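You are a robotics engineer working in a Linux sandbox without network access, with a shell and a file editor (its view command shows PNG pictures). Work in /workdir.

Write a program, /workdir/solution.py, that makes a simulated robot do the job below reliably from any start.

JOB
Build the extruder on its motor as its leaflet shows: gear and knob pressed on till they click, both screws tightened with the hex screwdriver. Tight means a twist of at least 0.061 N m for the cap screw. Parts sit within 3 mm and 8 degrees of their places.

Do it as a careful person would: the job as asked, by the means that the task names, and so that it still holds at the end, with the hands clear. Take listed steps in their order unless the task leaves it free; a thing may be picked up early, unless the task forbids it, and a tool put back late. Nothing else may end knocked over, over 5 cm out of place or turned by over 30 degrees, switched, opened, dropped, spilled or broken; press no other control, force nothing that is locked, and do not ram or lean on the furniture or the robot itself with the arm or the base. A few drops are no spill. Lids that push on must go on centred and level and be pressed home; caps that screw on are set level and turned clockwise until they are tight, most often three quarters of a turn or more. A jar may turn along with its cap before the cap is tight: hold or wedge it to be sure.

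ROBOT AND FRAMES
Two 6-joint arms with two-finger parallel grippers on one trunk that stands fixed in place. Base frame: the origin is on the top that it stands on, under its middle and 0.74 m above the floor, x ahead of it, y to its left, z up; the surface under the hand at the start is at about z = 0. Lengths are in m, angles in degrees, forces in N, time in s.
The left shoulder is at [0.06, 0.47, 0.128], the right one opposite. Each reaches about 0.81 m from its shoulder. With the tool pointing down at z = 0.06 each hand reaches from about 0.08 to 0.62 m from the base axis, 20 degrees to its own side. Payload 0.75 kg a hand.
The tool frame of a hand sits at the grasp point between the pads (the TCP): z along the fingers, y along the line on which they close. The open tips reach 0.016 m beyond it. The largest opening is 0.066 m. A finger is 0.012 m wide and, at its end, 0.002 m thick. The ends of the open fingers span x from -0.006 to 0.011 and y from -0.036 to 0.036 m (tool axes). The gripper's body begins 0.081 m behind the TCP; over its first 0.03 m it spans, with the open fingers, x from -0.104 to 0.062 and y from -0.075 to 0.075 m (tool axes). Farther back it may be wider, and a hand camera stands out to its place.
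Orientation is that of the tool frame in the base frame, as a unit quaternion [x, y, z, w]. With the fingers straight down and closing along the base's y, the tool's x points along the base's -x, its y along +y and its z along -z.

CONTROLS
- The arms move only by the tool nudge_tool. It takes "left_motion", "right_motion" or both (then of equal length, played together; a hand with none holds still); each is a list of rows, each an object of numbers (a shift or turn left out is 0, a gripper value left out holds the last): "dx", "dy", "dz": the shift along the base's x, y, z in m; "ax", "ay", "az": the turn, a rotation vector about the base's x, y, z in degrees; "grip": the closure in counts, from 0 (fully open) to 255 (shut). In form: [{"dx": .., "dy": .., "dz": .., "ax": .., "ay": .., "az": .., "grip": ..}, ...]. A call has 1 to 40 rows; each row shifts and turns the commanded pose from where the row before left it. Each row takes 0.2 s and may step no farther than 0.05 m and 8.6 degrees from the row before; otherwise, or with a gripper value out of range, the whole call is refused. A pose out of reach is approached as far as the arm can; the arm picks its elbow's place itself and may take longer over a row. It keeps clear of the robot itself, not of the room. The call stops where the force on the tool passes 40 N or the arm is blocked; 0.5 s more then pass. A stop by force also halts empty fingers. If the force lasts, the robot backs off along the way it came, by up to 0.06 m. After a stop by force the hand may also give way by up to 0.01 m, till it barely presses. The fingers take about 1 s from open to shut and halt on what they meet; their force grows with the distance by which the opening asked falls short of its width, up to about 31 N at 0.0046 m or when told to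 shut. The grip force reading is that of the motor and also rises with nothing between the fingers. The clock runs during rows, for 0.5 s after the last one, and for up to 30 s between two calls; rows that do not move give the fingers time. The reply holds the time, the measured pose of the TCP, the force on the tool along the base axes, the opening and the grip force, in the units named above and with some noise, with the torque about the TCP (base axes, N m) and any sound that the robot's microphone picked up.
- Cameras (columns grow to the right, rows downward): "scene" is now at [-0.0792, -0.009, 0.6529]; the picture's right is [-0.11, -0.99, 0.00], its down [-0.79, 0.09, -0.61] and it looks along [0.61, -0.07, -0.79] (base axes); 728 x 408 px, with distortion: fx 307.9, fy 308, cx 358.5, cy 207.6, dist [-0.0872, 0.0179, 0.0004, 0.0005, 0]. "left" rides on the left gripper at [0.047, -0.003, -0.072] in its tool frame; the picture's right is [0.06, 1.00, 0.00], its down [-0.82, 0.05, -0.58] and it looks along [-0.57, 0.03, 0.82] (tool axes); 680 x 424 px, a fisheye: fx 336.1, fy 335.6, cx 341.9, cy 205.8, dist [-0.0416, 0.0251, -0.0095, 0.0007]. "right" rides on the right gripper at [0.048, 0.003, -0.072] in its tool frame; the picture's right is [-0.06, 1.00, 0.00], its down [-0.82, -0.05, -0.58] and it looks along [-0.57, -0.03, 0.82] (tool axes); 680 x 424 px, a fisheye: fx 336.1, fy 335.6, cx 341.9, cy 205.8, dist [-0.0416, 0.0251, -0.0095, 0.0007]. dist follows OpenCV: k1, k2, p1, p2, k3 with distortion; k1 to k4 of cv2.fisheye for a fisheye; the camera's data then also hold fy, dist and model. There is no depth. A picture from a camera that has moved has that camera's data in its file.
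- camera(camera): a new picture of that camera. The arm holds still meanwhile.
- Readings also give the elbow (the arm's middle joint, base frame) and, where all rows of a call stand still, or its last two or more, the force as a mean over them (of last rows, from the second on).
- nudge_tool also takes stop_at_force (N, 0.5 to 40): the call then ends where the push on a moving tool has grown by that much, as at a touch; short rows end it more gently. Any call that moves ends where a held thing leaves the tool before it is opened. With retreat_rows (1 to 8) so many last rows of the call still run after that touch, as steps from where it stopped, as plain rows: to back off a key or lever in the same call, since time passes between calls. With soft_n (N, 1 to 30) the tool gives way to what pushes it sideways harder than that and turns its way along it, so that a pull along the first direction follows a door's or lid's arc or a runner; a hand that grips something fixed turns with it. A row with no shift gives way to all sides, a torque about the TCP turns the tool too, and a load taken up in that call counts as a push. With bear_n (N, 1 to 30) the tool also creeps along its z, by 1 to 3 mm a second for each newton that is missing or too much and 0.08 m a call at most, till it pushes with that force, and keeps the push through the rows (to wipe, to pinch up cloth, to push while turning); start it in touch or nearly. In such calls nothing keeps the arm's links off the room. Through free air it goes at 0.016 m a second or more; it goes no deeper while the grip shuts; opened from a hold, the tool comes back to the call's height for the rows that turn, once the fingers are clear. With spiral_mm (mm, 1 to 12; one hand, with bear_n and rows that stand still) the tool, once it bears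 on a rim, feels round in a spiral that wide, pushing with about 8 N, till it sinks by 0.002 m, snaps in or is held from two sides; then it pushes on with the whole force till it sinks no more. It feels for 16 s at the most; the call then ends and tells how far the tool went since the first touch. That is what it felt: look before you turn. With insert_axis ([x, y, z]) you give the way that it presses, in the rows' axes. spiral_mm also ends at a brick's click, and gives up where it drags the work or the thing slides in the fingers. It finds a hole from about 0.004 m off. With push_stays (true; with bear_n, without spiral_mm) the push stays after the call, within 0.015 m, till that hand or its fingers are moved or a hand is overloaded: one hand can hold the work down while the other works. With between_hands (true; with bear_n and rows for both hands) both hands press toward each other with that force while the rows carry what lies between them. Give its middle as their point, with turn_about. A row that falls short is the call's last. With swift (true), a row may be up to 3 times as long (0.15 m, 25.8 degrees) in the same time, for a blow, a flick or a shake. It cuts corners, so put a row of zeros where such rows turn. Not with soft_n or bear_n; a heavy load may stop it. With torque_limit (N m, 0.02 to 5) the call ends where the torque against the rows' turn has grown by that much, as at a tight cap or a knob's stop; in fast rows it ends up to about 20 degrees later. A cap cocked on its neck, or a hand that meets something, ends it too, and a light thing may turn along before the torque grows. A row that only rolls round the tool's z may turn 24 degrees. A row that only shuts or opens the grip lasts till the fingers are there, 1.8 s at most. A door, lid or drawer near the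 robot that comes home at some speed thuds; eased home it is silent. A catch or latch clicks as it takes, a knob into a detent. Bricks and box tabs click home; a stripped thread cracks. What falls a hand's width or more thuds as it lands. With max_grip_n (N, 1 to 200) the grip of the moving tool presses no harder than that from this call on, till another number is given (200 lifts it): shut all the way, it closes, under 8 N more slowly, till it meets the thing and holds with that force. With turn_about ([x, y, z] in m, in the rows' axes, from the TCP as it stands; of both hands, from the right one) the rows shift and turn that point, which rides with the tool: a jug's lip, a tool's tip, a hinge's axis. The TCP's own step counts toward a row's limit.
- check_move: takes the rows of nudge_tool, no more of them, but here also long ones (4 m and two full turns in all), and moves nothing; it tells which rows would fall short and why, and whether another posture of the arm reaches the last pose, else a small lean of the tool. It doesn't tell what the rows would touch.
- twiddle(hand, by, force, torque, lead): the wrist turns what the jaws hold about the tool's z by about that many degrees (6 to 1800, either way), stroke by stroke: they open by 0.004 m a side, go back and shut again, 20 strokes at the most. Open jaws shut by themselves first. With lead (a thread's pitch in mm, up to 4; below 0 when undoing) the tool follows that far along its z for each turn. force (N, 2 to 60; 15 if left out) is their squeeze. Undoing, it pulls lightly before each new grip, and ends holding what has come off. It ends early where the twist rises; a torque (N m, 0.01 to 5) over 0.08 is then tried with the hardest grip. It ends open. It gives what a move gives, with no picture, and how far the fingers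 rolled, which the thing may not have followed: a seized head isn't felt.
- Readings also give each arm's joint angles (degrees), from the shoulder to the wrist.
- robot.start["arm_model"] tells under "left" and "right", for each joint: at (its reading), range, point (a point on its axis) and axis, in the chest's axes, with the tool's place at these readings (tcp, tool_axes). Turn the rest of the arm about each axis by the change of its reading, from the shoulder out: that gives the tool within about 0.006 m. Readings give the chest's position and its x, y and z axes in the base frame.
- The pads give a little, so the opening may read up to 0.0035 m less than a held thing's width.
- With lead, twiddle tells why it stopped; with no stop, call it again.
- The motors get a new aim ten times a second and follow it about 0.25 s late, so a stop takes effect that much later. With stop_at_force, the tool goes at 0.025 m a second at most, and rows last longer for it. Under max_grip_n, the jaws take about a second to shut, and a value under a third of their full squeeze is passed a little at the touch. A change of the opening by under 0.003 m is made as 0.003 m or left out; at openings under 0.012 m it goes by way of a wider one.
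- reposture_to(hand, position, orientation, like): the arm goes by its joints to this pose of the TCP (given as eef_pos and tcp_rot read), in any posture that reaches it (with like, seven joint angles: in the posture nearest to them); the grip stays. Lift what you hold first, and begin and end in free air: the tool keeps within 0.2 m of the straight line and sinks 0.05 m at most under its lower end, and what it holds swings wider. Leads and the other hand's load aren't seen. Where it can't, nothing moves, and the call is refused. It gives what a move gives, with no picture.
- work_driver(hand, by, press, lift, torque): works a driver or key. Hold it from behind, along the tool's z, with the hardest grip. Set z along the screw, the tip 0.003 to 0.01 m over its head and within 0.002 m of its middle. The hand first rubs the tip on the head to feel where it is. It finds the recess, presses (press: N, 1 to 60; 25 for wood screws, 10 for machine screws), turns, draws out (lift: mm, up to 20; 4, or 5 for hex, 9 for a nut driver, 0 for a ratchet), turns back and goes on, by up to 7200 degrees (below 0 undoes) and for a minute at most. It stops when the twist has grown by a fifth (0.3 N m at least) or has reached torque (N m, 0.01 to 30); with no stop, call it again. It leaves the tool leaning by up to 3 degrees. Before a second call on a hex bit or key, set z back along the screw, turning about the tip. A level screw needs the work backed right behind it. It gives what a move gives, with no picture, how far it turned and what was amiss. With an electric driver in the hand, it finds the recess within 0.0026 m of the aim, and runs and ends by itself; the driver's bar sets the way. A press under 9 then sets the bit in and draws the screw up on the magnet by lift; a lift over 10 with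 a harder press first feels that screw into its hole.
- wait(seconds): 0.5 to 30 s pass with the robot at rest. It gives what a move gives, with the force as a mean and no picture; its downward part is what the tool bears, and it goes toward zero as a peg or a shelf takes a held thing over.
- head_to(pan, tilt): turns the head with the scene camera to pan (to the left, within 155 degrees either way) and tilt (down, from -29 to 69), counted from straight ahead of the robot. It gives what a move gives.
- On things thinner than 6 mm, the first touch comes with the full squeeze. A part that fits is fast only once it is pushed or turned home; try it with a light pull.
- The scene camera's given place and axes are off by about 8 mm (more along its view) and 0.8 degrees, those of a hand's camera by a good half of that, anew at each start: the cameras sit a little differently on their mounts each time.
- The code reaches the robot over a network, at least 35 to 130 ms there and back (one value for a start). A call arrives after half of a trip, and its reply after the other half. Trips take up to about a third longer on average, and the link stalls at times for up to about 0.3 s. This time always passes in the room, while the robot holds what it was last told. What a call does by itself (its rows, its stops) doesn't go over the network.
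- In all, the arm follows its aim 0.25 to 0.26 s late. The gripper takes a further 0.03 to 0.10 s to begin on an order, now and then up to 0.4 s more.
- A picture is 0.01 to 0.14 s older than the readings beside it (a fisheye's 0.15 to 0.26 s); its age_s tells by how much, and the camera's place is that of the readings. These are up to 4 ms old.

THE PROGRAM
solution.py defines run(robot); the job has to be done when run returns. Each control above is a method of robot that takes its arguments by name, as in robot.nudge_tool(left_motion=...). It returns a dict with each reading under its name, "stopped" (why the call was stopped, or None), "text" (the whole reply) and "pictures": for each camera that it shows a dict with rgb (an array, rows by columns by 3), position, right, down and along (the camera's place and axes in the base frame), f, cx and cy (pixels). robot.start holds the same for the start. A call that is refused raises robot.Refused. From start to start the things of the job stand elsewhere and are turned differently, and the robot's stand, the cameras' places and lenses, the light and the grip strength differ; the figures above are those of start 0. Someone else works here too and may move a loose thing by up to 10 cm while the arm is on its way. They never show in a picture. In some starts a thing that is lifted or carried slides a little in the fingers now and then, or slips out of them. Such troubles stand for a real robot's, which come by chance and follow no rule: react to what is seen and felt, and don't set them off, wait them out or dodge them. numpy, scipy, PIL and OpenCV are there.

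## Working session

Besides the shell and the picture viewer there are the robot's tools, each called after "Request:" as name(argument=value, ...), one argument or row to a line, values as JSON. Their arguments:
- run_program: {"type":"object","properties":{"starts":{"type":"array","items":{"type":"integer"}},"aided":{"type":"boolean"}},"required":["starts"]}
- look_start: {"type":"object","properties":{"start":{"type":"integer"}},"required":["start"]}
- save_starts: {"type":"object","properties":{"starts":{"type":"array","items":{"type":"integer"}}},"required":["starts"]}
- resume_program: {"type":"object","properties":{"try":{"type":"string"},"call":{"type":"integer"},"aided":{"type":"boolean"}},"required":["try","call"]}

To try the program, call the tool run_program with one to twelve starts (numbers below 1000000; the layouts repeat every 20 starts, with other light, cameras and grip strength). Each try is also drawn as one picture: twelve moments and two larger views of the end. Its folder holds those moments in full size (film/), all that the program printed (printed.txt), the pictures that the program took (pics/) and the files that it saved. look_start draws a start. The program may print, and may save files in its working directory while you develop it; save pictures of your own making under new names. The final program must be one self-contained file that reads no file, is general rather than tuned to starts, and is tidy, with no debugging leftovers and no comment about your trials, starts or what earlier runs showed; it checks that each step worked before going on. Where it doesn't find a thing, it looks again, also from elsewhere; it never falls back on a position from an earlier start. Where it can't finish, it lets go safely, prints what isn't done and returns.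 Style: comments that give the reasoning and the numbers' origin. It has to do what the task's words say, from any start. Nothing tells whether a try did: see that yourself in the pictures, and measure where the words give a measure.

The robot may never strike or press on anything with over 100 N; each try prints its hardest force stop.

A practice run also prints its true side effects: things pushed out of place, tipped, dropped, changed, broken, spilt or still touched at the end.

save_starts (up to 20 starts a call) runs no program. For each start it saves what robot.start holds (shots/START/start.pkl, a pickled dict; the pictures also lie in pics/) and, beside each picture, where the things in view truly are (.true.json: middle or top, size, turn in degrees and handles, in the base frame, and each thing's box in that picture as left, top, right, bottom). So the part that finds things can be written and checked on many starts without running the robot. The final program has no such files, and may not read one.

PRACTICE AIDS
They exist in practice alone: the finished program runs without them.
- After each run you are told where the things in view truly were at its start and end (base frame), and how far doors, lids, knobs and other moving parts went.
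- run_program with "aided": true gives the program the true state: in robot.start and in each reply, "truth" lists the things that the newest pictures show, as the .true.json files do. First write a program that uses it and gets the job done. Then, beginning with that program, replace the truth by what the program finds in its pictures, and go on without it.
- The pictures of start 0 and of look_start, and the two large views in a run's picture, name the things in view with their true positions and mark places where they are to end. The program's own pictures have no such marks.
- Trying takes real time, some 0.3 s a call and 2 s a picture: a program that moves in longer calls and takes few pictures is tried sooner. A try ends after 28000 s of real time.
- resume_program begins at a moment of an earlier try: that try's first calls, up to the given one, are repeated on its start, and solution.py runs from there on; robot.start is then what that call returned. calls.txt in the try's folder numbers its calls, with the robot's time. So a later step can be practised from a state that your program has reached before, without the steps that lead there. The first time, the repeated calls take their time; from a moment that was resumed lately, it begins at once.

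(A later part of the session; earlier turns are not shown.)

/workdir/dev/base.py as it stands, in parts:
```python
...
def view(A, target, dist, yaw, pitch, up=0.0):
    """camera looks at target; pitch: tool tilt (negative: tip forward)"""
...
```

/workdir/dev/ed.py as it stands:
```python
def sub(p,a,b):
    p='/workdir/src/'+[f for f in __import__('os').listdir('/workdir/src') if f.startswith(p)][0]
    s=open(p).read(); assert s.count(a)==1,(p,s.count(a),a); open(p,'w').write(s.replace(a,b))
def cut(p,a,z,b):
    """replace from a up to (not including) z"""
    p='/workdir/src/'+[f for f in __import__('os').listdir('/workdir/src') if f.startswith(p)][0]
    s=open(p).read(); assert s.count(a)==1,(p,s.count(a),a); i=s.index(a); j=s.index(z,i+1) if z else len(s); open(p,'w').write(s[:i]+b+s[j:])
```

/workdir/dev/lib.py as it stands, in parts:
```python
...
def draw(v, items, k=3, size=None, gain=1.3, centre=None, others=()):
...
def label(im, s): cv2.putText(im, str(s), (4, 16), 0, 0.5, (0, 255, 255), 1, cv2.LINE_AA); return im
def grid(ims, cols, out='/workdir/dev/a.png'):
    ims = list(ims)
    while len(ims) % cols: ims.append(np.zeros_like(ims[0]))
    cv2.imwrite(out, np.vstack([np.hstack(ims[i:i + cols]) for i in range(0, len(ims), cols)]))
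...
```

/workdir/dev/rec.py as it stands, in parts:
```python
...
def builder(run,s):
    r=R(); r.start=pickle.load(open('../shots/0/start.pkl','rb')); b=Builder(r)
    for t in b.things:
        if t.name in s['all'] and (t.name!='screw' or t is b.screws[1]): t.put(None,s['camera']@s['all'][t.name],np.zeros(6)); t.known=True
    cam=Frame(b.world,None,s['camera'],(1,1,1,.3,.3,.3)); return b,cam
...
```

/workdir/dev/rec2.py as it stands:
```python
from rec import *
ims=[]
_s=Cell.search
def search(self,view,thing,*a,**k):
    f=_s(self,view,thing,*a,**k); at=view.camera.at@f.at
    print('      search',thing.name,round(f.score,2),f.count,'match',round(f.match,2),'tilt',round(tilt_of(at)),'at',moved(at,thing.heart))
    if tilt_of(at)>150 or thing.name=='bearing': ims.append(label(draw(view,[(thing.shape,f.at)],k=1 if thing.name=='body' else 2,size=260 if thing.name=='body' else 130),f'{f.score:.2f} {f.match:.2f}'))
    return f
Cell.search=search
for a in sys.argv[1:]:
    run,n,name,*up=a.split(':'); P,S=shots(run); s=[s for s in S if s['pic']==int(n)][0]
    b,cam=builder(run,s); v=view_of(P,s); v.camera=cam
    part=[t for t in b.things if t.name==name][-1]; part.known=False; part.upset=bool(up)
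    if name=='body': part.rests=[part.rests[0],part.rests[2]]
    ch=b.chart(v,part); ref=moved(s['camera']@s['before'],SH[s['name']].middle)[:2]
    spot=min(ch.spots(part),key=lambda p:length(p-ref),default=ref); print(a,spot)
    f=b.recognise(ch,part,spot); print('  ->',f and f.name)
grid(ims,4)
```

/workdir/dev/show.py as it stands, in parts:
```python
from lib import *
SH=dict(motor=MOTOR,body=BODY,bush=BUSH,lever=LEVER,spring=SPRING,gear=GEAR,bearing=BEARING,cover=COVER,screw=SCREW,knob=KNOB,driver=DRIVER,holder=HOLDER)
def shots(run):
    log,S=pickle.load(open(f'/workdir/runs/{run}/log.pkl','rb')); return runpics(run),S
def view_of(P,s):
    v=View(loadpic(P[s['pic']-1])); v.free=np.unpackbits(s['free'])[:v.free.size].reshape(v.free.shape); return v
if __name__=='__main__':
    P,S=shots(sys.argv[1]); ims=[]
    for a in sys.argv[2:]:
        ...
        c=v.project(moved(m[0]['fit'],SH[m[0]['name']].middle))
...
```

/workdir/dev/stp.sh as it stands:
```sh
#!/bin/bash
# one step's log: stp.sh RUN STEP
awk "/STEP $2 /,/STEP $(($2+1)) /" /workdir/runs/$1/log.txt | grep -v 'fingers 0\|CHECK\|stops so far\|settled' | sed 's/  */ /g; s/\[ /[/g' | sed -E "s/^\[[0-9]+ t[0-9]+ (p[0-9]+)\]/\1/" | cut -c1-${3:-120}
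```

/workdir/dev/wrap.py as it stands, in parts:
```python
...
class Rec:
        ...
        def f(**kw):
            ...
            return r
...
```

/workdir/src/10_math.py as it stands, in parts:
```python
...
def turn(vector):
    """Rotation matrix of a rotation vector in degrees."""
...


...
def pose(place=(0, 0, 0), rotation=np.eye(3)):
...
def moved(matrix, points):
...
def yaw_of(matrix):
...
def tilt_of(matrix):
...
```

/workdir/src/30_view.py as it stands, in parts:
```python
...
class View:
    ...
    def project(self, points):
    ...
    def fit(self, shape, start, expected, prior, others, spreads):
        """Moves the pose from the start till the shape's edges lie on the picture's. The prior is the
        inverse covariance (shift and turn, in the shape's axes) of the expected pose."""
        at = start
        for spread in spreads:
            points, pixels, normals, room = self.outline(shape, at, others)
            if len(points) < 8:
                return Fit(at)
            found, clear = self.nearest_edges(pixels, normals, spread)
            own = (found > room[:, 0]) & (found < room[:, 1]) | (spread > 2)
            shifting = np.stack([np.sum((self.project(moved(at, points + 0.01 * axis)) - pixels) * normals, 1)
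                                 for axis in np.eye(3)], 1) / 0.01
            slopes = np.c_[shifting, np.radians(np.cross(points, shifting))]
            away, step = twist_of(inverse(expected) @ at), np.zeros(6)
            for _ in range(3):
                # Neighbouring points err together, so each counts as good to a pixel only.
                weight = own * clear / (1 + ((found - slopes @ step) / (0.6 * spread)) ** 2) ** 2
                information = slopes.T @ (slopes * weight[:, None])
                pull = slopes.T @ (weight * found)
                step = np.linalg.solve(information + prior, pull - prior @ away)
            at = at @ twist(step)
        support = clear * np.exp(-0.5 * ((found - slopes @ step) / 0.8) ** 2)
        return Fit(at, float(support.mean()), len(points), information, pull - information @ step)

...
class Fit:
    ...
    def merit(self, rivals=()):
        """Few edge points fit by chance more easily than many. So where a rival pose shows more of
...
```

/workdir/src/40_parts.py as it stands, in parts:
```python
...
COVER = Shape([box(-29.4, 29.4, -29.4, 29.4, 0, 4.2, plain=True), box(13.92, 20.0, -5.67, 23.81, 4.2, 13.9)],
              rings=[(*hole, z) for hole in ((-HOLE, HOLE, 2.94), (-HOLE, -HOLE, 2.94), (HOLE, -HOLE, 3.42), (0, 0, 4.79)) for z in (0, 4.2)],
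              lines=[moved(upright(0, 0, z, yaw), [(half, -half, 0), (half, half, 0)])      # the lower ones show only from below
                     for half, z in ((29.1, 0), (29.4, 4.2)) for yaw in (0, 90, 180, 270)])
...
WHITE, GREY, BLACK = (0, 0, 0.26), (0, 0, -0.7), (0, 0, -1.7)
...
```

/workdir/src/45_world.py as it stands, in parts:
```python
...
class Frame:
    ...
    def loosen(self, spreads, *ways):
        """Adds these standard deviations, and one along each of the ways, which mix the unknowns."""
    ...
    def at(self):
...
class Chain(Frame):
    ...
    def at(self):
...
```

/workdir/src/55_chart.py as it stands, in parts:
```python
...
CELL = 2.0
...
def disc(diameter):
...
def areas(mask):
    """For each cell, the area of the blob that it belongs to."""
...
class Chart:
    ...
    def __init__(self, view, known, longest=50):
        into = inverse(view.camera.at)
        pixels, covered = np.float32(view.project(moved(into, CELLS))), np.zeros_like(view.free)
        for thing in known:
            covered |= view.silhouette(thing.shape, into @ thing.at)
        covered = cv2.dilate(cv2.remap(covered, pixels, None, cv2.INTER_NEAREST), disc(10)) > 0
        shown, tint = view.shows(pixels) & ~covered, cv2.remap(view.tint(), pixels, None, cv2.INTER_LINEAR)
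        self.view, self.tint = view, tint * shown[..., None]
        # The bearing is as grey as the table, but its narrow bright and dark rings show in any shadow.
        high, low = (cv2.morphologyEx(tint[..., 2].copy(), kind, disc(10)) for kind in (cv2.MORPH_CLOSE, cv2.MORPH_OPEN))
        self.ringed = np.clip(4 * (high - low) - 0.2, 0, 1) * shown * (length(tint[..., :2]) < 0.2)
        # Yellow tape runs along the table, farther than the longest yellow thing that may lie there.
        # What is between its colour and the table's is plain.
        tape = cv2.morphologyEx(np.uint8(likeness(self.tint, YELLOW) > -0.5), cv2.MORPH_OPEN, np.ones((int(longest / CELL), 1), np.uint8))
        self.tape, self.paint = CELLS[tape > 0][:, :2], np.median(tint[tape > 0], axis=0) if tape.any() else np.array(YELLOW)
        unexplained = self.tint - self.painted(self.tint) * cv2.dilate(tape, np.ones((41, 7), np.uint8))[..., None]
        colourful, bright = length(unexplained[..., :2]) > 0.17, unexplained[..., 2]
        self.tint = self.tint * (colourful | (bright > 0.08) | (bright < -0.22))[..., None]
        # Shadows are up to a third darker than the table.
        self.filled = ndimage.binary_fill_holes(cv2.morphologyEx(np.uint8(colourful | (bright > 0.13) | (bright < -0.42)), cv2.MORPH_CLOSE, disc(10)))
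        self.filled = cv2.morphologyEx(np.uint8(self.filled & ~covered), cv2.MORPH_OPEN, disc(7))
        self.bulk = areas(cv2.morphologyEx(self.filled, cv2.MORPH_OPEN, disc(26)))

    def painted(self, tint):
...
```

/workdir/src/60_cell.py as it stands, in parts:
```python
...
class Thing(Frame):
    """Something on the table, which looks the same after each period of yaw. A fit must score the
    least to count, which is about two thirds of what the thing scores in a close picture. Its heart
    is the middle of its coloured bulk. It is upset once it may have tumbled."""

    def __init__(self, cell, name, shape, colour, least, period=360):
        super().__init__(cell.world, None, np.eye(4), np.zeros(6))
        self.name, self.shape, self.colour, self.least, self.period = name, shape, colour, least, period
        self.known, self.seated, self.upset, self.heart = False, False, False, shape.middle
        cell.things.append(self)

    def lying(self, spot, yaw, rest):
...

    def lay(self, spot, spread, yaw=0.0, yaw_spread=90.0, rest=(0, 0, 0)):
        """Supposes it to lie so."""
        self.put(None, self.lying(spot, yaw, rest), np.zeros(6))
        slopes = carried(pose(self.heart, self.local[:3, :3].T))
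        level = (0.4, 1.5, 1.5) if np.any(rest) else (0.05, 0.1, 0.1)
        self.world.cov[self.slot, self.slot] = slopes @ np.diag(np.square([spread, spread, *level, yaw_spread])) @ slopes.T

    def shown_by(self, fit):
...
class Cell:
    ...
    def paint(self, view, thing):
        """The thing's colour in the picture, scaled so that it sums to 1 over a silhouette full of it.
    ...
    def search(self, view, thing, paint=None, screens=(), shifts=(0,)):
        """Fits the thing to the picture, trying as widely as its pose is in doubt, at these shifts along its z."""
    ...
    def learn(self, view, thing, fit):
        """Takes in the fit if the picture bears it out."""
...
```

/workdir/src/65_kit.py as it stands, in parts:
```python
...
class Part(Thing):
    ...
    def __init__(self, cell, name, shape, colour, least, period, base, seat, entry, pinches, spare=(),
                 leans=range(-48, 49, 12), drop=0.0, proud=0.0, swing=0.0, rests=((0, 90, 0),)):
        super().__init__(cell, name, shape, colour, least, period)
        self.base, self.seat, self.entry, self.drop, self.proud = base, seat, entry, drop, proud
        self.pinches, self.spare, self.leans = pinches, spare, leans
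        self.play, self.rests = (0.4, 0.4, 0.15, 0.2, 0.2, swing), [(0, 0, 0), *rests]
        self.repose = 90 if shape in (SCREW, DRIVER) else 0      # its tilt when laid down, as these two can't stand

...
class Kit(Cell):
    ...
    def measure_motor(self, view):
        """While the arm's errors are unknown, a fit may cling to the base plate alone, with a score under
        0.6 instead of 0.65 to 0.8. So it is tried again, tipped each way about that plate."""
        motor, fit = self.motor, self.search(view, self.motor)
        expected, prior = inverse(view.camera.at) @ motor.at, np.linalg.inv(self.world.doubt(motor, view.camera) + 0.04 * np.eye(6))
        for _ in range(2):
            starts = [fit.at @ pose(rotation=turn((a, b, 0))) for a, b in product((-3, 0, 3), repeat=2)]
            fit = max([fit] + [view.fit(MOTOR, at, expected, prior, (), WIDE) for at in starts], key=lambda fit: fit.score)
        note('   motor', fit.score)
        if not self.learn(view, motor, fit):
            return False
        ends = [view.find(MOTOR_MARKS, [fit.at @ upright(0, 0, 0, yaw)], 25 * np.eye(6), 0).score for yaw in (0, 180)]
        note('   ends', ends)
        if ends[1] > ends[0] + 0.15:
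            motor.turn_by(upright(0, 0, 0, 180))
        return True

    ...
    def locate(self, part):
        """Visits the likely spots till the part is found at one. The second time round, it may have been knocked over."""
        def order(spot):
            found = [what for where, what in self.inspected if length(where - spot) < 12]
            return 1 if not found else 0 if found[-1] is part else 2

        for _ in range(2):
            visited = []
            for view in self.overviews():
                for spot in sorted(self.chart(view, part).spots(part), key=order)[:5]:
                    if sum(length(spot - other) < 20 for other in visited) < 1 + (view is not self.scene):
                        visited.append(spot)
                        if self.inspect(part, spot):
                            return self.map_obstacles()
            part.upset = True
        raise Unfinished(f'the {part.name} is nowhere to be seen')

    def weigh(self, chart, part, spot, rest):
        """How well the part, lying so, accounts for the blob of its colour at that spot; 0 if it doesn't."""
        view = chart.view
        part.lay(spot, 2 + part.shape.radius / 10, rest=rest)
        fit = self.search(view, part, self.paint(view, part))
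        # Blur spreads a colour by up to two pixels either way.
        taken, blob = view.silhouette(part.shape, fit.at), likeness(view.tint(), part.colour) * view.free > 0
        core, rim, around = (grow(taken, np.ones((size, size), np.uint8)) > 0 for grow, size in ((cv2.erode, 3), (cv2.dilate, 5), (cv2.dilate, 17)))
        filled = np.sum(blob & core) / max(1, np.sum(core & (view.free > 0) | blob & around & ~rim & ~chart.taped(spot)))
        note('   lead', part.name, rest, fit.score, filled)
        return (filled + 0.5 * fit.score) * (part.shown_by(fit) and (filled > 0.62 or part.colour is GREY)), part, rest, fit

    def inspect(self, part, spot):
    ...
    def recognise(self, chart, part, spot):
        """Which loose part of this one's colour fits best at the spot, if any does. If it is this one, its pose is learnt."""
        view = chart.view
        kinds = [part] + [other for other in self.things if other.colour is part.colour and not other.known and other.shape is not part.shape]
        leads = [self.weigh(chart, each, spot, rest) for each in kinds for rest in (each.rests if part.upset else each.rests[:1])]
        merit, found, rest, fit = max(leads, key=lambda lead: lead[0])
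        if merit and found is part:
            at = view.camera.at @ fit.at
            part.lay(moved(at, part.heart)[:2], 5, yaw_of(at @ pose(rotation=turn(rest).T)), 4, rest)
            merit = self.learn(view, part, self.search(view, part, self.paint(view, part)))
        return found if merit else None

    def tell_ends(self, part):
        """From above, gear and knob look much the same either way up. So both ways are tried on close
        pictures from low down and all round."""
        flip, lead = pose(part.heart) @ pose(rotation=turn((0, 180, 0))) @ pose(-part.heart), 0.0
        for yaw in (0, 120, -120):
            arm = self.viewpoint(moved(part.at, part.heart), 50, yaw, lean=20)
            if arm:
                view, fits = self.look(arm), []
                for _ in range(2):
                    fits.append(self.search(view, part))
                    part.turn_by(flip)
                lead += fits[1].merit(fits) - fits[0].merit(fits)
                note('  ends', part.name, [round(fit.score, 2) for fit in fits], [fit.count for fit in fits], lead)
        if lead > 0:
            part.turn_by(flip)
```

View /workdir/dev/a.png

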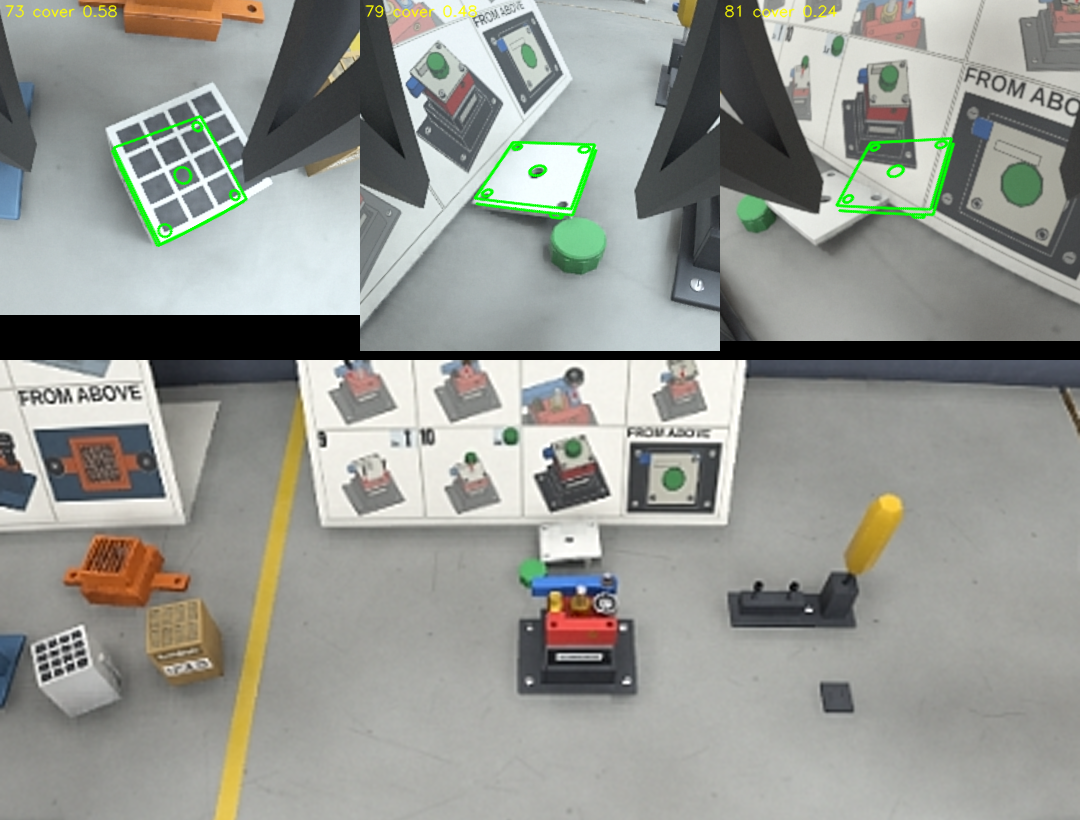

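```bash
cd /workdir/dev; sed -n 1,36p ../src/40_parts.py; python3 - <<'E'
from show import *
P,S=shots('038_start18')
ims=[]
for n in (79,134):
  s=[s for s in S if s['pic']==n and s['name']=='cover'][1]; v=view_of(P,s); c=v.project(moved(s['fit'],COVER.middle))
  ims+=[draw(v,[(COVER,s['fit'])],k=3,size=150,centre=c),draw(v,[],k=3,size=150,centre=c,gain=0.7)]
grid(ims[:2],2)
E
cat rec.py
```

```text
# ---------------------------------------------------------------------------------------------
# The kit and the hand, as measured in close pictures. Each part's frame is turned like the
# motor's when the part is in its place, with its origin in its underside.
# ---------------------------------------------------------------------------------------------

HOLE = 23.52                      # the motor's pin and tapped holes lie this far from its shaft in x and y
PLATE = 60.2                      # heights over the table: the motor's top,
THREAD = PLATE - 0.7              # the tip of a screw that stands loose in it,
FLOOR = PLATE + 5.6               # the floor of the body,
WALL = PLATE + 21.7               # the top of the body's wall,
LID = WALL + 4.2                  # the top of the cover,
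SHAFT, PIN = 98.0, 88.3           # the ends of the shaft and the pin

MOTOR = Shape([box(-42.0, 42.0, -54.95, 54.95, 0, 4.1), box(-34.5, 34.5, -34.5, 34.5, 3, 29, plain=True),
               box(-27.7, 27.7, -27.7, 27.7, 28, 53.4, plain=True), box(-28.68, 28.68, -28.68, 28.68, 53.4, PLATE),
               Post(0, 0, 3.8, PLATE, SHAFT), Post(HOLE, -HOLE, 2.77, PLATE, PIN)],
              rings=[(-HOLE, side * HOLE, 2.16, PLATE) for side in (1, -1)]
              + [(i * 30.16, j * 45.26, 3.87, 5.7) for i, j in product((1, -1), repeat=2)])
MOTOR_MARKS = Shape(MOTOR.solids[-1:], rings=[(-HOLE, side * HOLE, 2.16, PLATE) for side in (1, -1)])      # tell its two ends apart
BODY = Shape([box(-29.4, 29.4, -29.4, 29.4, 0, 5.6), box(-29.4, -17.13, -29.4, 29.4, 5.6, 21.7),
              box(-17.13, -7.42, 13.73, 28.52, 5.6, 17.35), box(-3.9, 13.0, 14.3, 15.7, 5.6, 8.7, plain=True),
              box(-3.9, 13.0, 28.0, 29.4, 5.6, 8.7, plain=True)],
             rings=[(-HOLE, y, 2.9, z) for y in (HOLE, -HOLE) for z in (0, 21.7)]
             + [(*hole, z) for hole in ((HOLE, -HOLE, 3.56), (0, 0, 4.69)) for z in (0, 5.6)])
BUSH = Shape([Post(0, 0, 5.45, 0.3, 15.45)], spacing=0.7)      # its rounded rim makes it look shorter than its 16.1
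LEVER = Shape([box(-5.97, 5.97, 6.0, 65.9, 0, 12.6), box(-29.25, -6.0, -6.6, 5.45, 0, 5.7, -6.4),
               Post(0, 0, 8.98, 0, 12.6), Post(-23.5, 2.6, 3.6, 5.7, 12.9)], rings=[(0, 0, 6.65, 0), (0, 0, 6.65, 12.7)], spacing=1.0)
SPRING = Shape([Roller(5.35, -11.1, 11.1)], spacing=0.7)
GEAR = Shape([Post(0, 0, 8.0, 0.3, 5.4), Post(0, 0, 8.75, 5.4, 14)], rings=[(0, 0, 4.58, 0.3), (0, 0, 4.58, 14)], spacing=0.7)
BEARING = Shape([Post(0, 0, 11.16, 0.3, 6.8)], rings=[(0, 0, 9.2, 7.1), (0, 0, 5.87, 7.1)], spacing=0.9)
COVER = Shape([box(-29.4, 29.4, -29.4, 29.4, 0, 4.2, plain=True), box(13.92, 20.0, -5.67, 23.81, 4.2, 13.9)],
              rings=[(*hole, z) for hole in ((-HOLE, HOLE, 2.94), (-HOLE, -HOLE, 2.94), (HOLE, -HOLE, 3.42), (0, 0, 4.79)) for z in (0, 4.2)],
              lines=[moved(upright(0, 0, z, yaw), [(half, -half, 0), (half, half, 0)])      # the lower ones show only from below
                     for half, z in ((29.1, 0), (29.4, 4.2)) for yaw in (0, 90, 180, 270)])
# offline replay of inspect on recorded close pictures: rec.py RUN:pic:name[:upset] ...
from spots import *
class R:
    class Refused(Exception): pass
def builder(run,s):
    r=R(); r.start=pickle.load(open('../shots/0/start.pkl','rb')); b=Builder(r)
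    for t in b.things:
        if t.name in s['all'] and (t.name!='screw' or t is b.screws[1]): t.put(None,s['camera']@s['all'][t.name],np.zeros(6)); t.known=True
    cam=Frame(b.world,None,s['camera'],(1,1,1,.3,.3,.3)); return b,cam
if __name__=='__main__':
  ims=[]
  for a in sys.argv[1:]:
    run,n,name,*up=a.split(':'); P,S=shots(run); s=[s for s in S if s['pic']==int(n)][0]
    b,cam=builder(run,s); v=view_of(P,s); v.camera=cam
    part=[t for t in b.things if t.name==name][-1]; part.known=False; part.upset=bool(up)
    ch=b.chart(v,part); ref=moved(s['camera']@s['before'],SH[s['name']].middle)[:2]
    spot=min(ch.spots(part),key=lambda p:length(p-ref),default=ref); VERBOSE[0]=1; t0=time.time(); print(a,spot,ref)
    f=b.recognise(ch,part,spot); print('  ->',f and f.name,round(tilt_of(part.at)),f'{time.time()-t0:.1f}s')
    ims.append(label(draw(v,[(part.shape,inverse(cam.at)@part.at)],k=2,size=130),a[4:]))
  grid(ims,4)
```

View /workdir/dev/a.png

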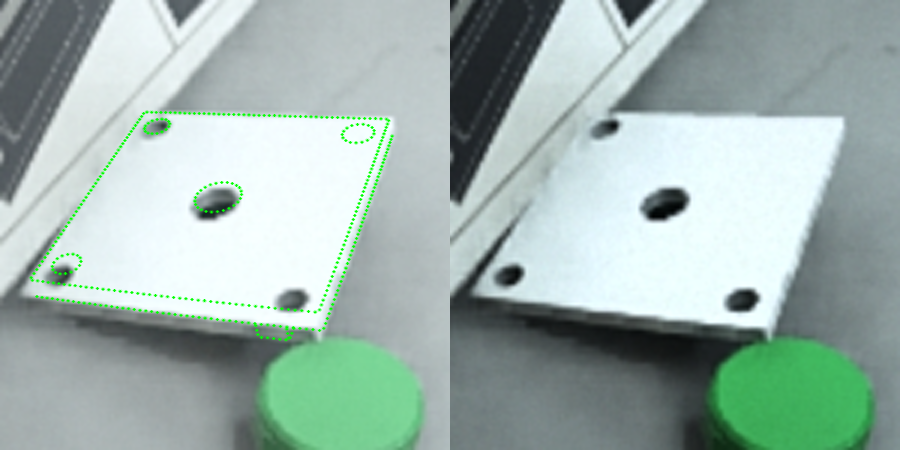

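```bash
cd /workdir/dev; cat > t8.py <<'E'
from rec import *
run='038_start18'; P,S=shots(run); ims=[]
for n in (79,134):
    s=[s for s in S if s['pic']==n][0]; b,cam=builder(run,s); v=view_of(P,s); v.camera=cam; part=b.cover; part.known=False
    for rest in ((0,192.6,0),(0,186,0)):
      for yaw in (0,90,180,270):
        part.lay(np.array([473,-27.]),6,yaw,10,rest); f=b.search(v,part,b.paint(v,part)); at=cam.at@f.at
        print(n,rest,yaw,round(f.score,2),f.count,round(f.match,2),round(tilt_of(at)),moved(at,part.heart), round(f.merit(),2))
        if n==79 and rest[1]>190: ims.append(label(draw(v,[(COVER,f.at)],k=2,size=135),f'{yaw} {f.score:.2f}'))
grid(ims,4)
E
python3 t8.py
```

```text
79 (0, 192.6, 0) 0 0.41 382 0.91 168 [472.94 -14.76  18.92] 1.31
79 (0, 192.6, 0) 90 0.45 316 0.57 169 [487.31 -41.49  -7.06] 1.02
79 (0, 192.6, 0) 180 0.28 315 0.78 169 [476.85 -15.58  19.03] 1.06
79 (0, 192.6, 0) 270 0.26 349 1.0 170 [475.72 -12.6   21.82] 1.26
79 (0, 186, 0) 0 0.35 378 0.79 172 [475.89 -27.53   8.08] 1.15
79 (0, 186, 0) 90 0.27 364 0.77 174 [475.06 -19.57  19.92] 1.04
79 (0, 186, 0) 180 0.3 364 0.82 173 [475.18 -17.94  20.4 ] 1.13
79 (0, 186, 0) 270 0.32 343 0.91 176 [478.71 -15.68  16.83] 1.22
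134 (0, 192.6, 0) 0 0.44 378 0.82 166 [474.58 -27.46   8.66] 1.27
134 (0, 192.6, 0) 90 0.39 364 0.57 168 [482.02 -43.74  -6.82] 0.96
134 (0, 192.6, 0) 180 0.26 315 0.78 168 [476.88 -16.53  20.12] 1.04
134 (0, 192.6, 0) 270 0.25 350 0.98 169 [475.85 -12.4   22.16] 1.23
134 (0, 186, 0) 0 0.29 331 0.85 178 [478.3  -15.82  18.68] 1.14
134 (0, 186, 0) 90 0.31 316 0.74 174 [477.21 -15.85  20.19] 1.04
134 (0, 186, 0) 180 0.3 364 0.82 173 [474.99 -16.99  21.36] 1.12
134 (0, 186, 0) 270 0.3 342 0.92 177 [478.98 -16.5   16.78] 1.22
```

View /workdir/dev/a.png

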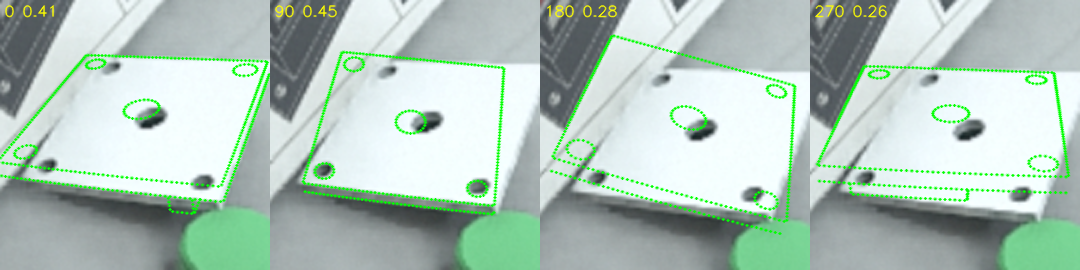

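```bash
cd /workdir/dev; cat > t8.py <<'E'
from rec import *
run='038_start18'; P,S=shots(run); ims=[]
for n in (79,134):
    s=[s for s in S if s['pic']==n][0]; b,cam=builder(run,s); v=view_of(P,s); v.camera=cam; part=b.cover; part.known=False
    for rest in ((0,192.6,0),):
      for yaw,spread,sp in ((90,10,5),(90,10,10),(0,90,5),(0,90,8)):
        t=time.time(); part.lay(np.array([473,-27.]),6,yaw,spread,rest); part.loosen((0,0,2,sp,sp,0)); f=b.search(v,part,b.paint(v,part)*(sp!=10)); at=cam.at@f.at
        print(n,rest,yaw,spread,sp,round(f.score,2),f.count,round(f.match,2),round(tilt_of(at)),moved(at,part.heart), at[:3,2],round(f.merit(),2),round(time.time()-t,1))
        if n==79: ims.append(label(draw(v,[(COVER,f.at)],k=2,size=135),f'{yaw} {f.score:.2f}'))
grid(ims,4)
E
python3 t8.py; grep -n blur ../src/20_shape.py
```

```text
79 (0, 192.6, 0) 90 10 5 0.52 364 0.59 167 [474.31 -26.64   7.43] [-0.2  -0.1  -0.97] 1.11 1.1
79 (0, 192.6, 0) 90 10 10 0.63 364 0.0 165 [474.95 -28.41   6.  ] [-0.24 -0.11 -0.97] 0.63 3.0
79 (0, 192.6, 0) 0 90 5 0.43 378 0.82 168 [474.93 -31.12   5.51] [-0.19 -0.06 -0.98] 1.25 8.6
79 (0, 192.6, 0) 0 90 8 0.61 364 0.78 165 [475.25 -29.54   5.08] [-0.23 -0.12 -0.97] 1.39 23.1
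134 (0, 192.6, 0) 90 10 5 0.5 364 0.58 166 [473.92 -25.76   8.38] [-0.21 -0.1  -0.97] 1.08 1.1
134 (0, 192.6, 0) 90 10 10 0.61 364 0.0 164 [474.36 -26.87   7.42] [-0.25 -0.11 -0.96] 0.61 2.9
134 (0, 192.6, 0) 0 90 5 0.43 378 0.81 168 [474.72 -31.05   5.8 ] [-0.2  -0.06 -0.98] 1.24 7.7
134 (0, 192.6, 0) 0 90 8 0.43 378 0.81 168 [474.78 -31.21   5.65] [-0.2  -0.06 -0.98] 1.24 21.0
130:        # Bevels and blur make a thing look some 0.25 mm thicker or thinner, and so nearer or farther by this share.
131:        self.blur = max(0.003, 0.25 / max(self.size[0], 1.0))
```

View /workdir/dev/a.png

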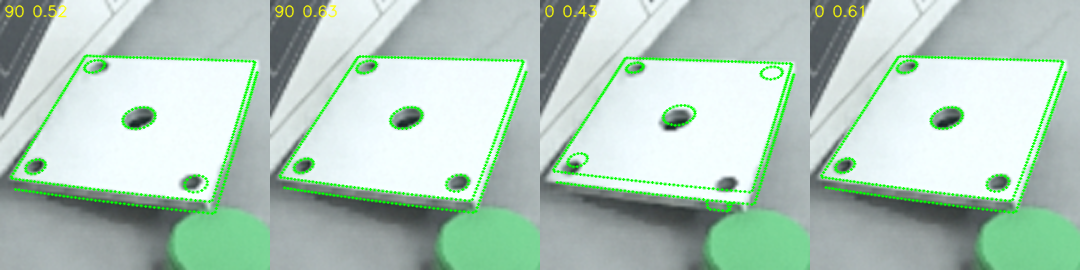

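```bash
cd /workdir/dev; cat > /tmp/e1.py <<'E'
from ed import *
sub('55','''        self.bulk = areas(cv2.morphologyEx(self.filled, cv2.MORPH_OPEN, disc(26)))
''','''        # A leaflet is over 110 mm wide, unlike a part that has fallen against it.
        wide = cv2.morphologyEx(self.filled, cv2.MORPH_OPEN, np.ones((int(26 / CELL), int(110 / CELL)), np.uint8))
        self.bulk = areas(wide) + areas(cv2.morphologyEx(self.filled - wide, cv2.MORPH_OPEN, disc(26)))
''')
sub('60','''It is upset once it may have tumbled."""''','''It is upset once it may have tumbled."""''')
sub('60','''    def lay(self, spot, spread, yaw=0.0, yaw_spread=90.0, rest=(0, 0, 0)):
        """Supposes it to lie so."""''','''    def lay(self, spot, spread, yaw=0.0, yaw_spread=90.0, rest=(0, 0, 0), propped=False):
        """Supposes it to lie so, on the table alone or propped up on something."""''')
sub('60','''level = (0.4, 1.5, 1.5) if np.any(rest) else (0.05, 0.1, 0.1)''','''level = (2, 8, 8) if propped else (0.4, 1.5, 1.5) if np.any(rest) else (0.05, 0.1, 0.1)''')
sub('65','''        self.repose = 90 if''','''        self.propped = False      # whether it is also sought leaning on something
        self.repose = 90 if''')
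sub('65','''        """Visits the likely spots till the part is found at one. The second time round, it may have been knocked over."""''',
'''        """Visits the likely spots till the part is found at one. Each time round it may lie in more ways."""''')
sub('65','''        for _ in range(2):
            visited = []''','''        for _ in range(3):
            visited = []''')
sub('65','''            part.upset = True
        raise''','''            part.upset, part.propped = True, part.upset
        raise''')
sub('65','''        return (filled + 0.5 * fit.score) * (part.shown_by(fit) and (filled > 0.62 or part.colour is GREY)), part, rest, fit
''','''        merit = (filled + 0.5 * fit.score) * (filled > 0.62 or part.colour is GREY)
        return merit * part.shown_by(fit), merit, part, rest, fit
''')
sub('65','''        """How well the part, lying so, accounts for the blob of its colour at that spot; 0 if it doesn't."""''',
'''        """How well the part, lying so, accounts for the blob of its colour at that spot: first with 0 if its
        edges aren't there, then with 0 only if the blob has another shape."""''')
cut('65','''        merit, found, rest, fit = max(leads''','''    def tell_ends''','''        sure, merit, found, rest, fit = max(leads, key=lambda lead: lead[:2])
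        if found is not part or not (sure or merit and part.propped):
            return found if sure else None
        at = view.camera.at @ fit.at

        def refit(more_yaw):
            part.lay(moved(at, part.heart)[:2], 5, yaw_of(at @ pose(rotation=turn(rest).T)) + more_yaw, 4, rest, not sure)
            return self.search(view, part, self.paint(view, part))

        # With the wrong tilt, a square part may well have been fitted a quarter turn off.
        best = 0 if sure else max(range(0, part.period, 90), key=lambda yaw: refit(yaw).score)
        return part if self.learn(view, part, refit(best)) else None

''')
E
PYTHONPATH=. python3 /tmp/e1.py; sed -i 's/part.upset=bool(up)/part.upset=bool(up); part.propped=up==["2"]/' rec.py rec2.py; python3 rec.py 038_start18:79:cover:2 038_start18:134:cover:2 038_start18:81:cover:2 038_start18:87:cover:2 2>&1 | cut -c1-150; cat spots.py; cat res.py
```

```text
038_start18:79:cover:2 [476.96 -40.62] [471.59  -5.47]
       lead cover (0, 0, 0) 0.37 0.77
       lead cover (0, 192.6, 0) 0.43 0.84
  -> cover 165 11.0s
038_start18:134:cover:2 [476.12 -41.08] [471.12  -4.61]
       lead cover (0, 0, 0) 0.35 0.76
       lead cover (0, 192.6, 0) 0.45 0.84
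  -> cover 164 10.5s
038_start18:81:cover:2 [429.5  -91.98] [429.5  -91.98]
       lead cover (0, 0, 0) 0.26 0.55
       lead cover (0, 192.6, 0) 0.22 0.54
  -> None 167 2.8s
038_start18:87:cover:2 [ 363.07 -120.26] [ 363.07 -120.26]
       lead cover (0, 0, 0) 0.20 0.77
       lead cover (0, 192.6, 0) 0.25 0.75
  -> None 167 8.2s
from show import *
class Cam:
    def __init__(s,at): s.at=at
class T:
    def __init__(s,name,at): s.name=name; s.shape=SH[name]; s.at=at
def scene_chart(run,n,longest=50):
    """chart of head picture n, with the things known at the next hand shot"""
    P,S=shots(run); s0=[s for s in S if s['scene']][-1]; nxt=[s for s in S if s['pic']>n][0]
    v=View(loadpic(P[n-1])); first=View(loadpic(P[0]))
    v.camera=Cam(v.told@inverse(first.told)@s0['camera'])
    known=[T(k,nxt['camera']@a) for k,a in nxt['all'].items()]
    return v,known,Chart(v,known,longest)
if __name__=='__main__':
    run,n,name,col=sys.argv[1],int(sys.argv[2]),sys.argv[3],eval(sys.argv[4])
    v,known,ch=scene_chart(run,n); t=T(name,None); t.colour=col
    sp=ch.spots(t); print(np.round(sp))
    like=(likeness(ch.tint,col)+1)/2
    rgb=cv2.remap(v.rgb,np.float32(v.project(moved(inverse(v.camera.at),CELLS))),None,cv2.INTER_LINEAR)[...,::-1].copy()
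    g=cv2.cvtColor(np.uint8(like*255),cv2.COLOR_GRAY2BGR); g[...,2]=np.maximum(g[...,2],ch.filled*90)
    ims=[]
    for im in (rgb,g):
        im=cv2.resize(im[250:20:-1,540:100:-1],None,fx=2,fy=2)
        for i,p in enumerate(sp): cv2.putText(im,str(i),(int((540-(p[1]+640)/2)*2)+8,int((250-p[0]/2)*2)),0,0.5,(0,255,0),1)
        ims.append(im)
    cv2.imwrite('a.png',np.vstack(ims))
import pickle,sys,base64,zlib
C=pickle.load(open(f'/workdir/runs/{sys.argv[1]}/checks.pkl','rb'))
if len(sys.argv)<3: print({k:pickle.loads(v)['call'] for k,v in C.items()})
else:
    open('/workdir/dev/state.py','w').write(f"STATE = {base64.b64encode(zlib.compress(C[sys.argv[2]]))!r}\n"); print('call',pickle.loads(C[sys.argv[2]])['call'])
```

```bash
cd /workdir/dev; python3 spots.py 038_start18 72 cover WHITE; python3 res.py 038_start18 8; grep -n 'SETBACK' ../runs/038_start18/log.txt | head -2; echo; ./stp.sh 038_start41 11 130 | grep -v 'see\|lead d' | head -24; echo; ./stp.sh 038_start43 11 130 | grep -v 'see ' | grep -B14 -A8 binds;./stp.sh 038_start43 12 130 | grep -v 'see ' | grep -B14 -A8 binds
```

```text
[[487. -27.]
 [326. 456.]]
call 359
283:[385 t594 p71] SETBACK put in the cover the cover slipped out of the fingers

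p114 STEP 11 tighten a screw
p115 WIELD 0.06 right
p118 took driver [0.06 0.58 0.06 -0.17 0. 0.29] width 23.20
p119 held [-0.14 0.13 -14.54 0.74 -0.11 0.05] 23.20
p119 INJECT driver [392.58 -237.05 91.35] hand tilt 1.33
p119 ! wait None | heard: thud
p119 SETBACK tighten a screw the driver slipped out of the fingers
p122 PLAN driver right 14.81 best put 12.72 lean 71.00 tilt 89.43
p125 took driver [0.01 -0.76 0.16 0.23 0.2 -0.11] width 26.60
p126 held [0.09 -0.02 -11.96 0.08 -0.01 0.31] 26.60
p128 grip [0.16 -0.02 -11.96 0.06 -0.06 0.37] doubt [0.8 0.24 0.71 0.18 0.52 0.46]
p128 lower -1.30 lag -1.30 push -0.19
p129 lowered [-0.9 -1.16 4.58 0.1 0.36 -0.06]
p130 placed driver [-0.14 -0.28 0.07 0.31 -2.43 -0.43] True
p131 WIELD 0.05 right
p134 took driver [-0.11 0.37 1.34 -0.02 0.29 0.05] width 23.20
p135 held [0.25 0.07 -14.46 0.42 0.11 -0.02] 23.20
p137 landed 3 [0.02 0.6 0.63] lead [-0.05 0. -0.03 0.03 0.06 0. ]
p137 touched [0.07 0.46 -0.87] [0.52 0.82 9.5 ]
p138 tip 0.00 1.8461558 astray 2.27 hover 9.96
p138 landed 2 [0.13 0.26 -0.26] lead [-0.06 0. -0.02 0.03 0.1 0. ]
p138 feel [-0.1 -0.13 -2.88] 0.03 8.70
p138 stroke 0 miss 0 axis 0.85 aim [-0.04 -0.05] z -0.45
p139 tip 0.00 2.516951 astray 2.63 hover 6.89

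p142 feel [-1.68 -0.86 -1.44] 0.02 7.00
p142 stroke 4 miss 0 axis 0.68 aim [-0.61 -0.37] z -0.24
p143 tip 0.30 2.228707 astray 0.35 hover 9.27
p143 landed 4 [-0.12 -0.41 0.16] lead [0.05 0. -0.07 -0.07 0.12 0. ]
p143 feel [-1.18 -0.93 -2.23] 0.01 9.20
p143 stroke 5 miss 0 axis 1.19 aim [-0.84 -0.59] z -0.58
p144 tip 0.30 2.476658 astray 0.85 hover 9.62
p144 landed 1 [0.49 0.08 3.31] lead [0.05 0. -0.07 -0.07 0.12 0. ]
p144 feel [-0.75 -0.6 -3.78] 0.01 1.80
p144 ! nudge_tool stopped in row 19 (left hand): the torque grew by the amount asked; the commanded pose is now the measured one |
p144 twist 73.68 0.06 False [1.27 1.8 -5.81]
p144 twist 78.47 0.05 False [1.57 1.91 -5.92]
p144 twist 83.19 0.13 False [1.66 1.71 -5.9 ]
p144 twist 88.25 0.15 True [1.91 1.61 -6.04]
p144 SETBACK tighten a screw the screw binds before its head is down
p146 landed 6 [0.29 -0.03 2.4 ] lead [-0.09 0. -0.34 -0.01 0.19 0. ]
p146 touched [0.43 -0.2 -0.5 ] [1.31 -2.04 12.4 ]
p147 tip -0.10 2.3894663 astray 1.69 hover 10.20
p147 landed 8 [0.74 -1.25 2.43] lead [0.11 0. 0.01 0. 0.05 0. ]
p147 feel [0.17 -0.15 -2.84] -0.03 2.70
p147 ! nudge_tool stopped in row 7 (left hand): the torque grew by the amount asked; the commanded pose is now the measured one | 
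p147 twist -86.08 0.04 False [-0.02 -0.01 -4.51]
p147 twist -81.58 0.10 False [0.17 -0.31 -4.52]
```

View /workdir/dev/a.png

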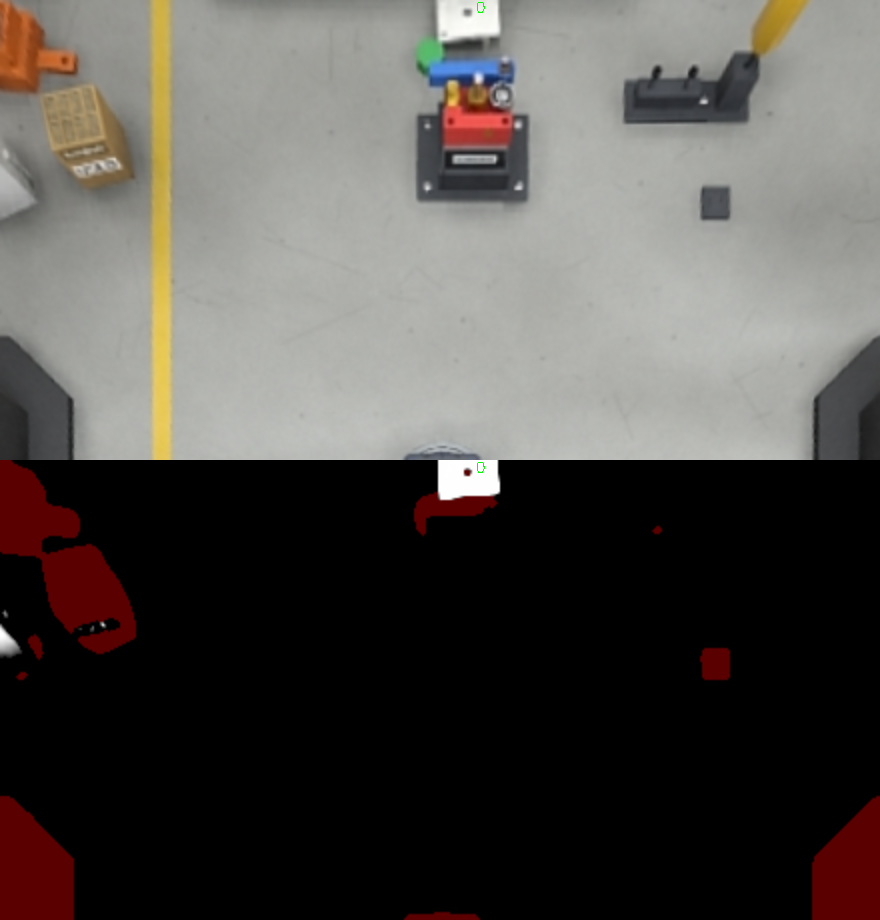

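```bash
cd /workdir/dev; ./stp.sh 038_start43 11 130 | grep -v 'see ' | tail -n +16 | head -70;  ./stp.sh 038_start43 12 130 | grep -v 'see ' | grep 'STEP\|stroke\|touched\|twist' | head -30
```

```text
p116 placed driver [-0.54 0.03 -0.77 0.34 1.46 0.32] True
p117 WIELD inf right
p120 took driver [-0.11 0.05 -0.28 -0.16 0.12 0.11] width 23.30
p121 held [0.15 0.05 -11.9 -0.17 0.26 -0.61] 23.30
p121 MEET 7.64 9.34 [270. 80. 60. 0. 0. 160.] -51.85 -50.20
p125 took driver [0.67 0.45 0.08 0.01 -0.3 -0.1 ] width 23.20
p126 held [0.03 -0.05 -14.48 0.16 0.12 0.03] 23.20
p128 landed 4 [-0.05 -0.27 2.82] lead [0.02 0. 0.04 -0.07 0.08 0. ]
p128 touched [0.38 -0.9 2.61] [1.5 -2.55 14.94]
p129 tip -0.10 1.4665272 astray 4.42 hover 9.20
p129 landed 3 [-0.01 0.37 2.59] lead [-0.02 0. -0.01 -0.07 0.07 0. ]
p129 feel [-0.05 -0.19 -1. ] 0.00 13.00
p129 feel [-0.36 -1.21 -2.57] 0.04 11.10
p129 stroke 0 miss 0 axis 1.00 aim [-0.15 -0.49] z -0.00
p130 tip 0.20 2.065473 astray 2.08 hover 8.51
p130 landed 3 [0.4 0.1 0.5] lead [-0.06 0. -0.02 -0.11 0.03 0. ]
p130 feel [1.06 -0.32 -1.21] -0.02 6.80
p130 feel [0.91 -0.26 -3.03] 0.02 7.30
p130 stroke 1 miss 0 axis 0.04 aim [0.28 -0.39] z -0.75
p131 tip 0.00 2.0053685 astray 1.00 hover 11.53
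p131 landed 3 [-0.38 -0.1 2.59] lead [-0.03 0. -0.09 -0.09 0.2 0. ]
p131 feel [0.43 0.02 -2.9 ] 0.02 6.30
p131 stroke 2 miss 0 axis 0.21 aim [0.34 -0.23] z -1.46
p132 tip 0.20 2.0814917 astray 2.21 hover 10.87
p132 landed 2 [-0.12 -0.18 1.93] lead [-0.01 0. -0.1 -0.11 0.23 0. ]
p132 feel [0.34 0.19 -3.09] 0.00 5.90
p132 stroke 3 miss 0 axis 0.82 aim [0.34 -0.06] z -2.27
p133 tip -0.10 1.8082548 astray 2.56 hover 12.17
p133 landed 3 [-0.01 0.43 0.98] lead [-0.01 0. -0.1 -0.07 0.21 0. ]
p133 feel [0.05 0.5 -3.01] -0.03 6.90
p133 stroke 4 miss 0 axis 0.26 aim [0.22 0.16] z -3.03
p134 tip 0.10 1.9396259 astray 1.58 hover 10.30
p134 landed 2 [-0.17 -0.21 1.26] lead [0.01 0. -0.11 -0.06 0.21 0. ]
p134 feel [0.11 0.35 -2.64] -0.01 7.70
p134 stroke 5 miss 0 axis 0.39 aim [0.18 0.24] z -3.61
p135 tip 0.00 2.1180685 astray 2.21 hover 10.89
p135 landed 1 [0.35 -0.15 2.76] lead [0.01 0. -0.11 -0.06 0.21 0. ]
p135 feel [-0.18 0.39 -2.92] 0.02 8.60
p135 ! nudge_tool stopped in row 4 (left hand): the torque grew by the amount asked; the commanded pose is now the measured one | 
p135 twist -103.98 0.08 False [0.1 0.57 -2.93]
p135 twist -98.67 0.12 False [0.04 0.18 -2.9 ]
p135 twist -94.10 0.10 False [0.03 0.32 -2.91]
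p135 twist -89.20 0.12 True [-0.21 0.12 -2.93]
p135 stroke 6 miss 0 axis 0.37 aim [0.03 0.3 ] z -3.86
p135 STEP 12 tighten a screw
p135 STEP 12 tighten a screw
p137 touched [-0.26 -0.77 -0.17] [1.8 -2.93 12.65]
p138 stroke 0 miss 0 axis 0.85 aim [-0.07 -0.17] z 0.00
p139 stroke 1 miss 0 axis 0.15 aim [0.04 -0.1 ] z 0.00
p140 stroke 2 miss 0 axis 0.23 aim [0.1 -0.04] z -0.44
p141 stroke 3 miss 1 axis 0.58 aim [0.1 -0.04] z -0.42
p142 stroke 4 miss 0 axis 0.68 aim [-0.61 -0.37] z -0.24
p143 stroke 5 miss 0 axis 1.19 aim [-0.84 -0.59] z -0.58
p144 twist 73.68 0.06 False [1.27 1.8 -5.81]
p144 twist 78.47 0.05 False [1.57 1.91 -5.92]
p144 twist 83.19 0.13 False [1.66 1.71 -5.9 ]
p144 twist 88.25 0.15 True [1.91 1.61 -6.04]
p146 touched [0.43 -0.2 -0.5 ] [1.31 -2.04 12.4 ]
p147 twist -86.08 0.04 False [-0.02 -0.01 -4.51]
p147 twist -81.58 0.10 False [0.17 -0.31 -4.52]
p147 twist -77.38 0.27 True [-0.08 -0.18 -4.51]
p147 stroke 0 miss 0 axis 0.98 aim [0.07 -0.06] z -1.76
p147 STEP 13 put the driver back
```

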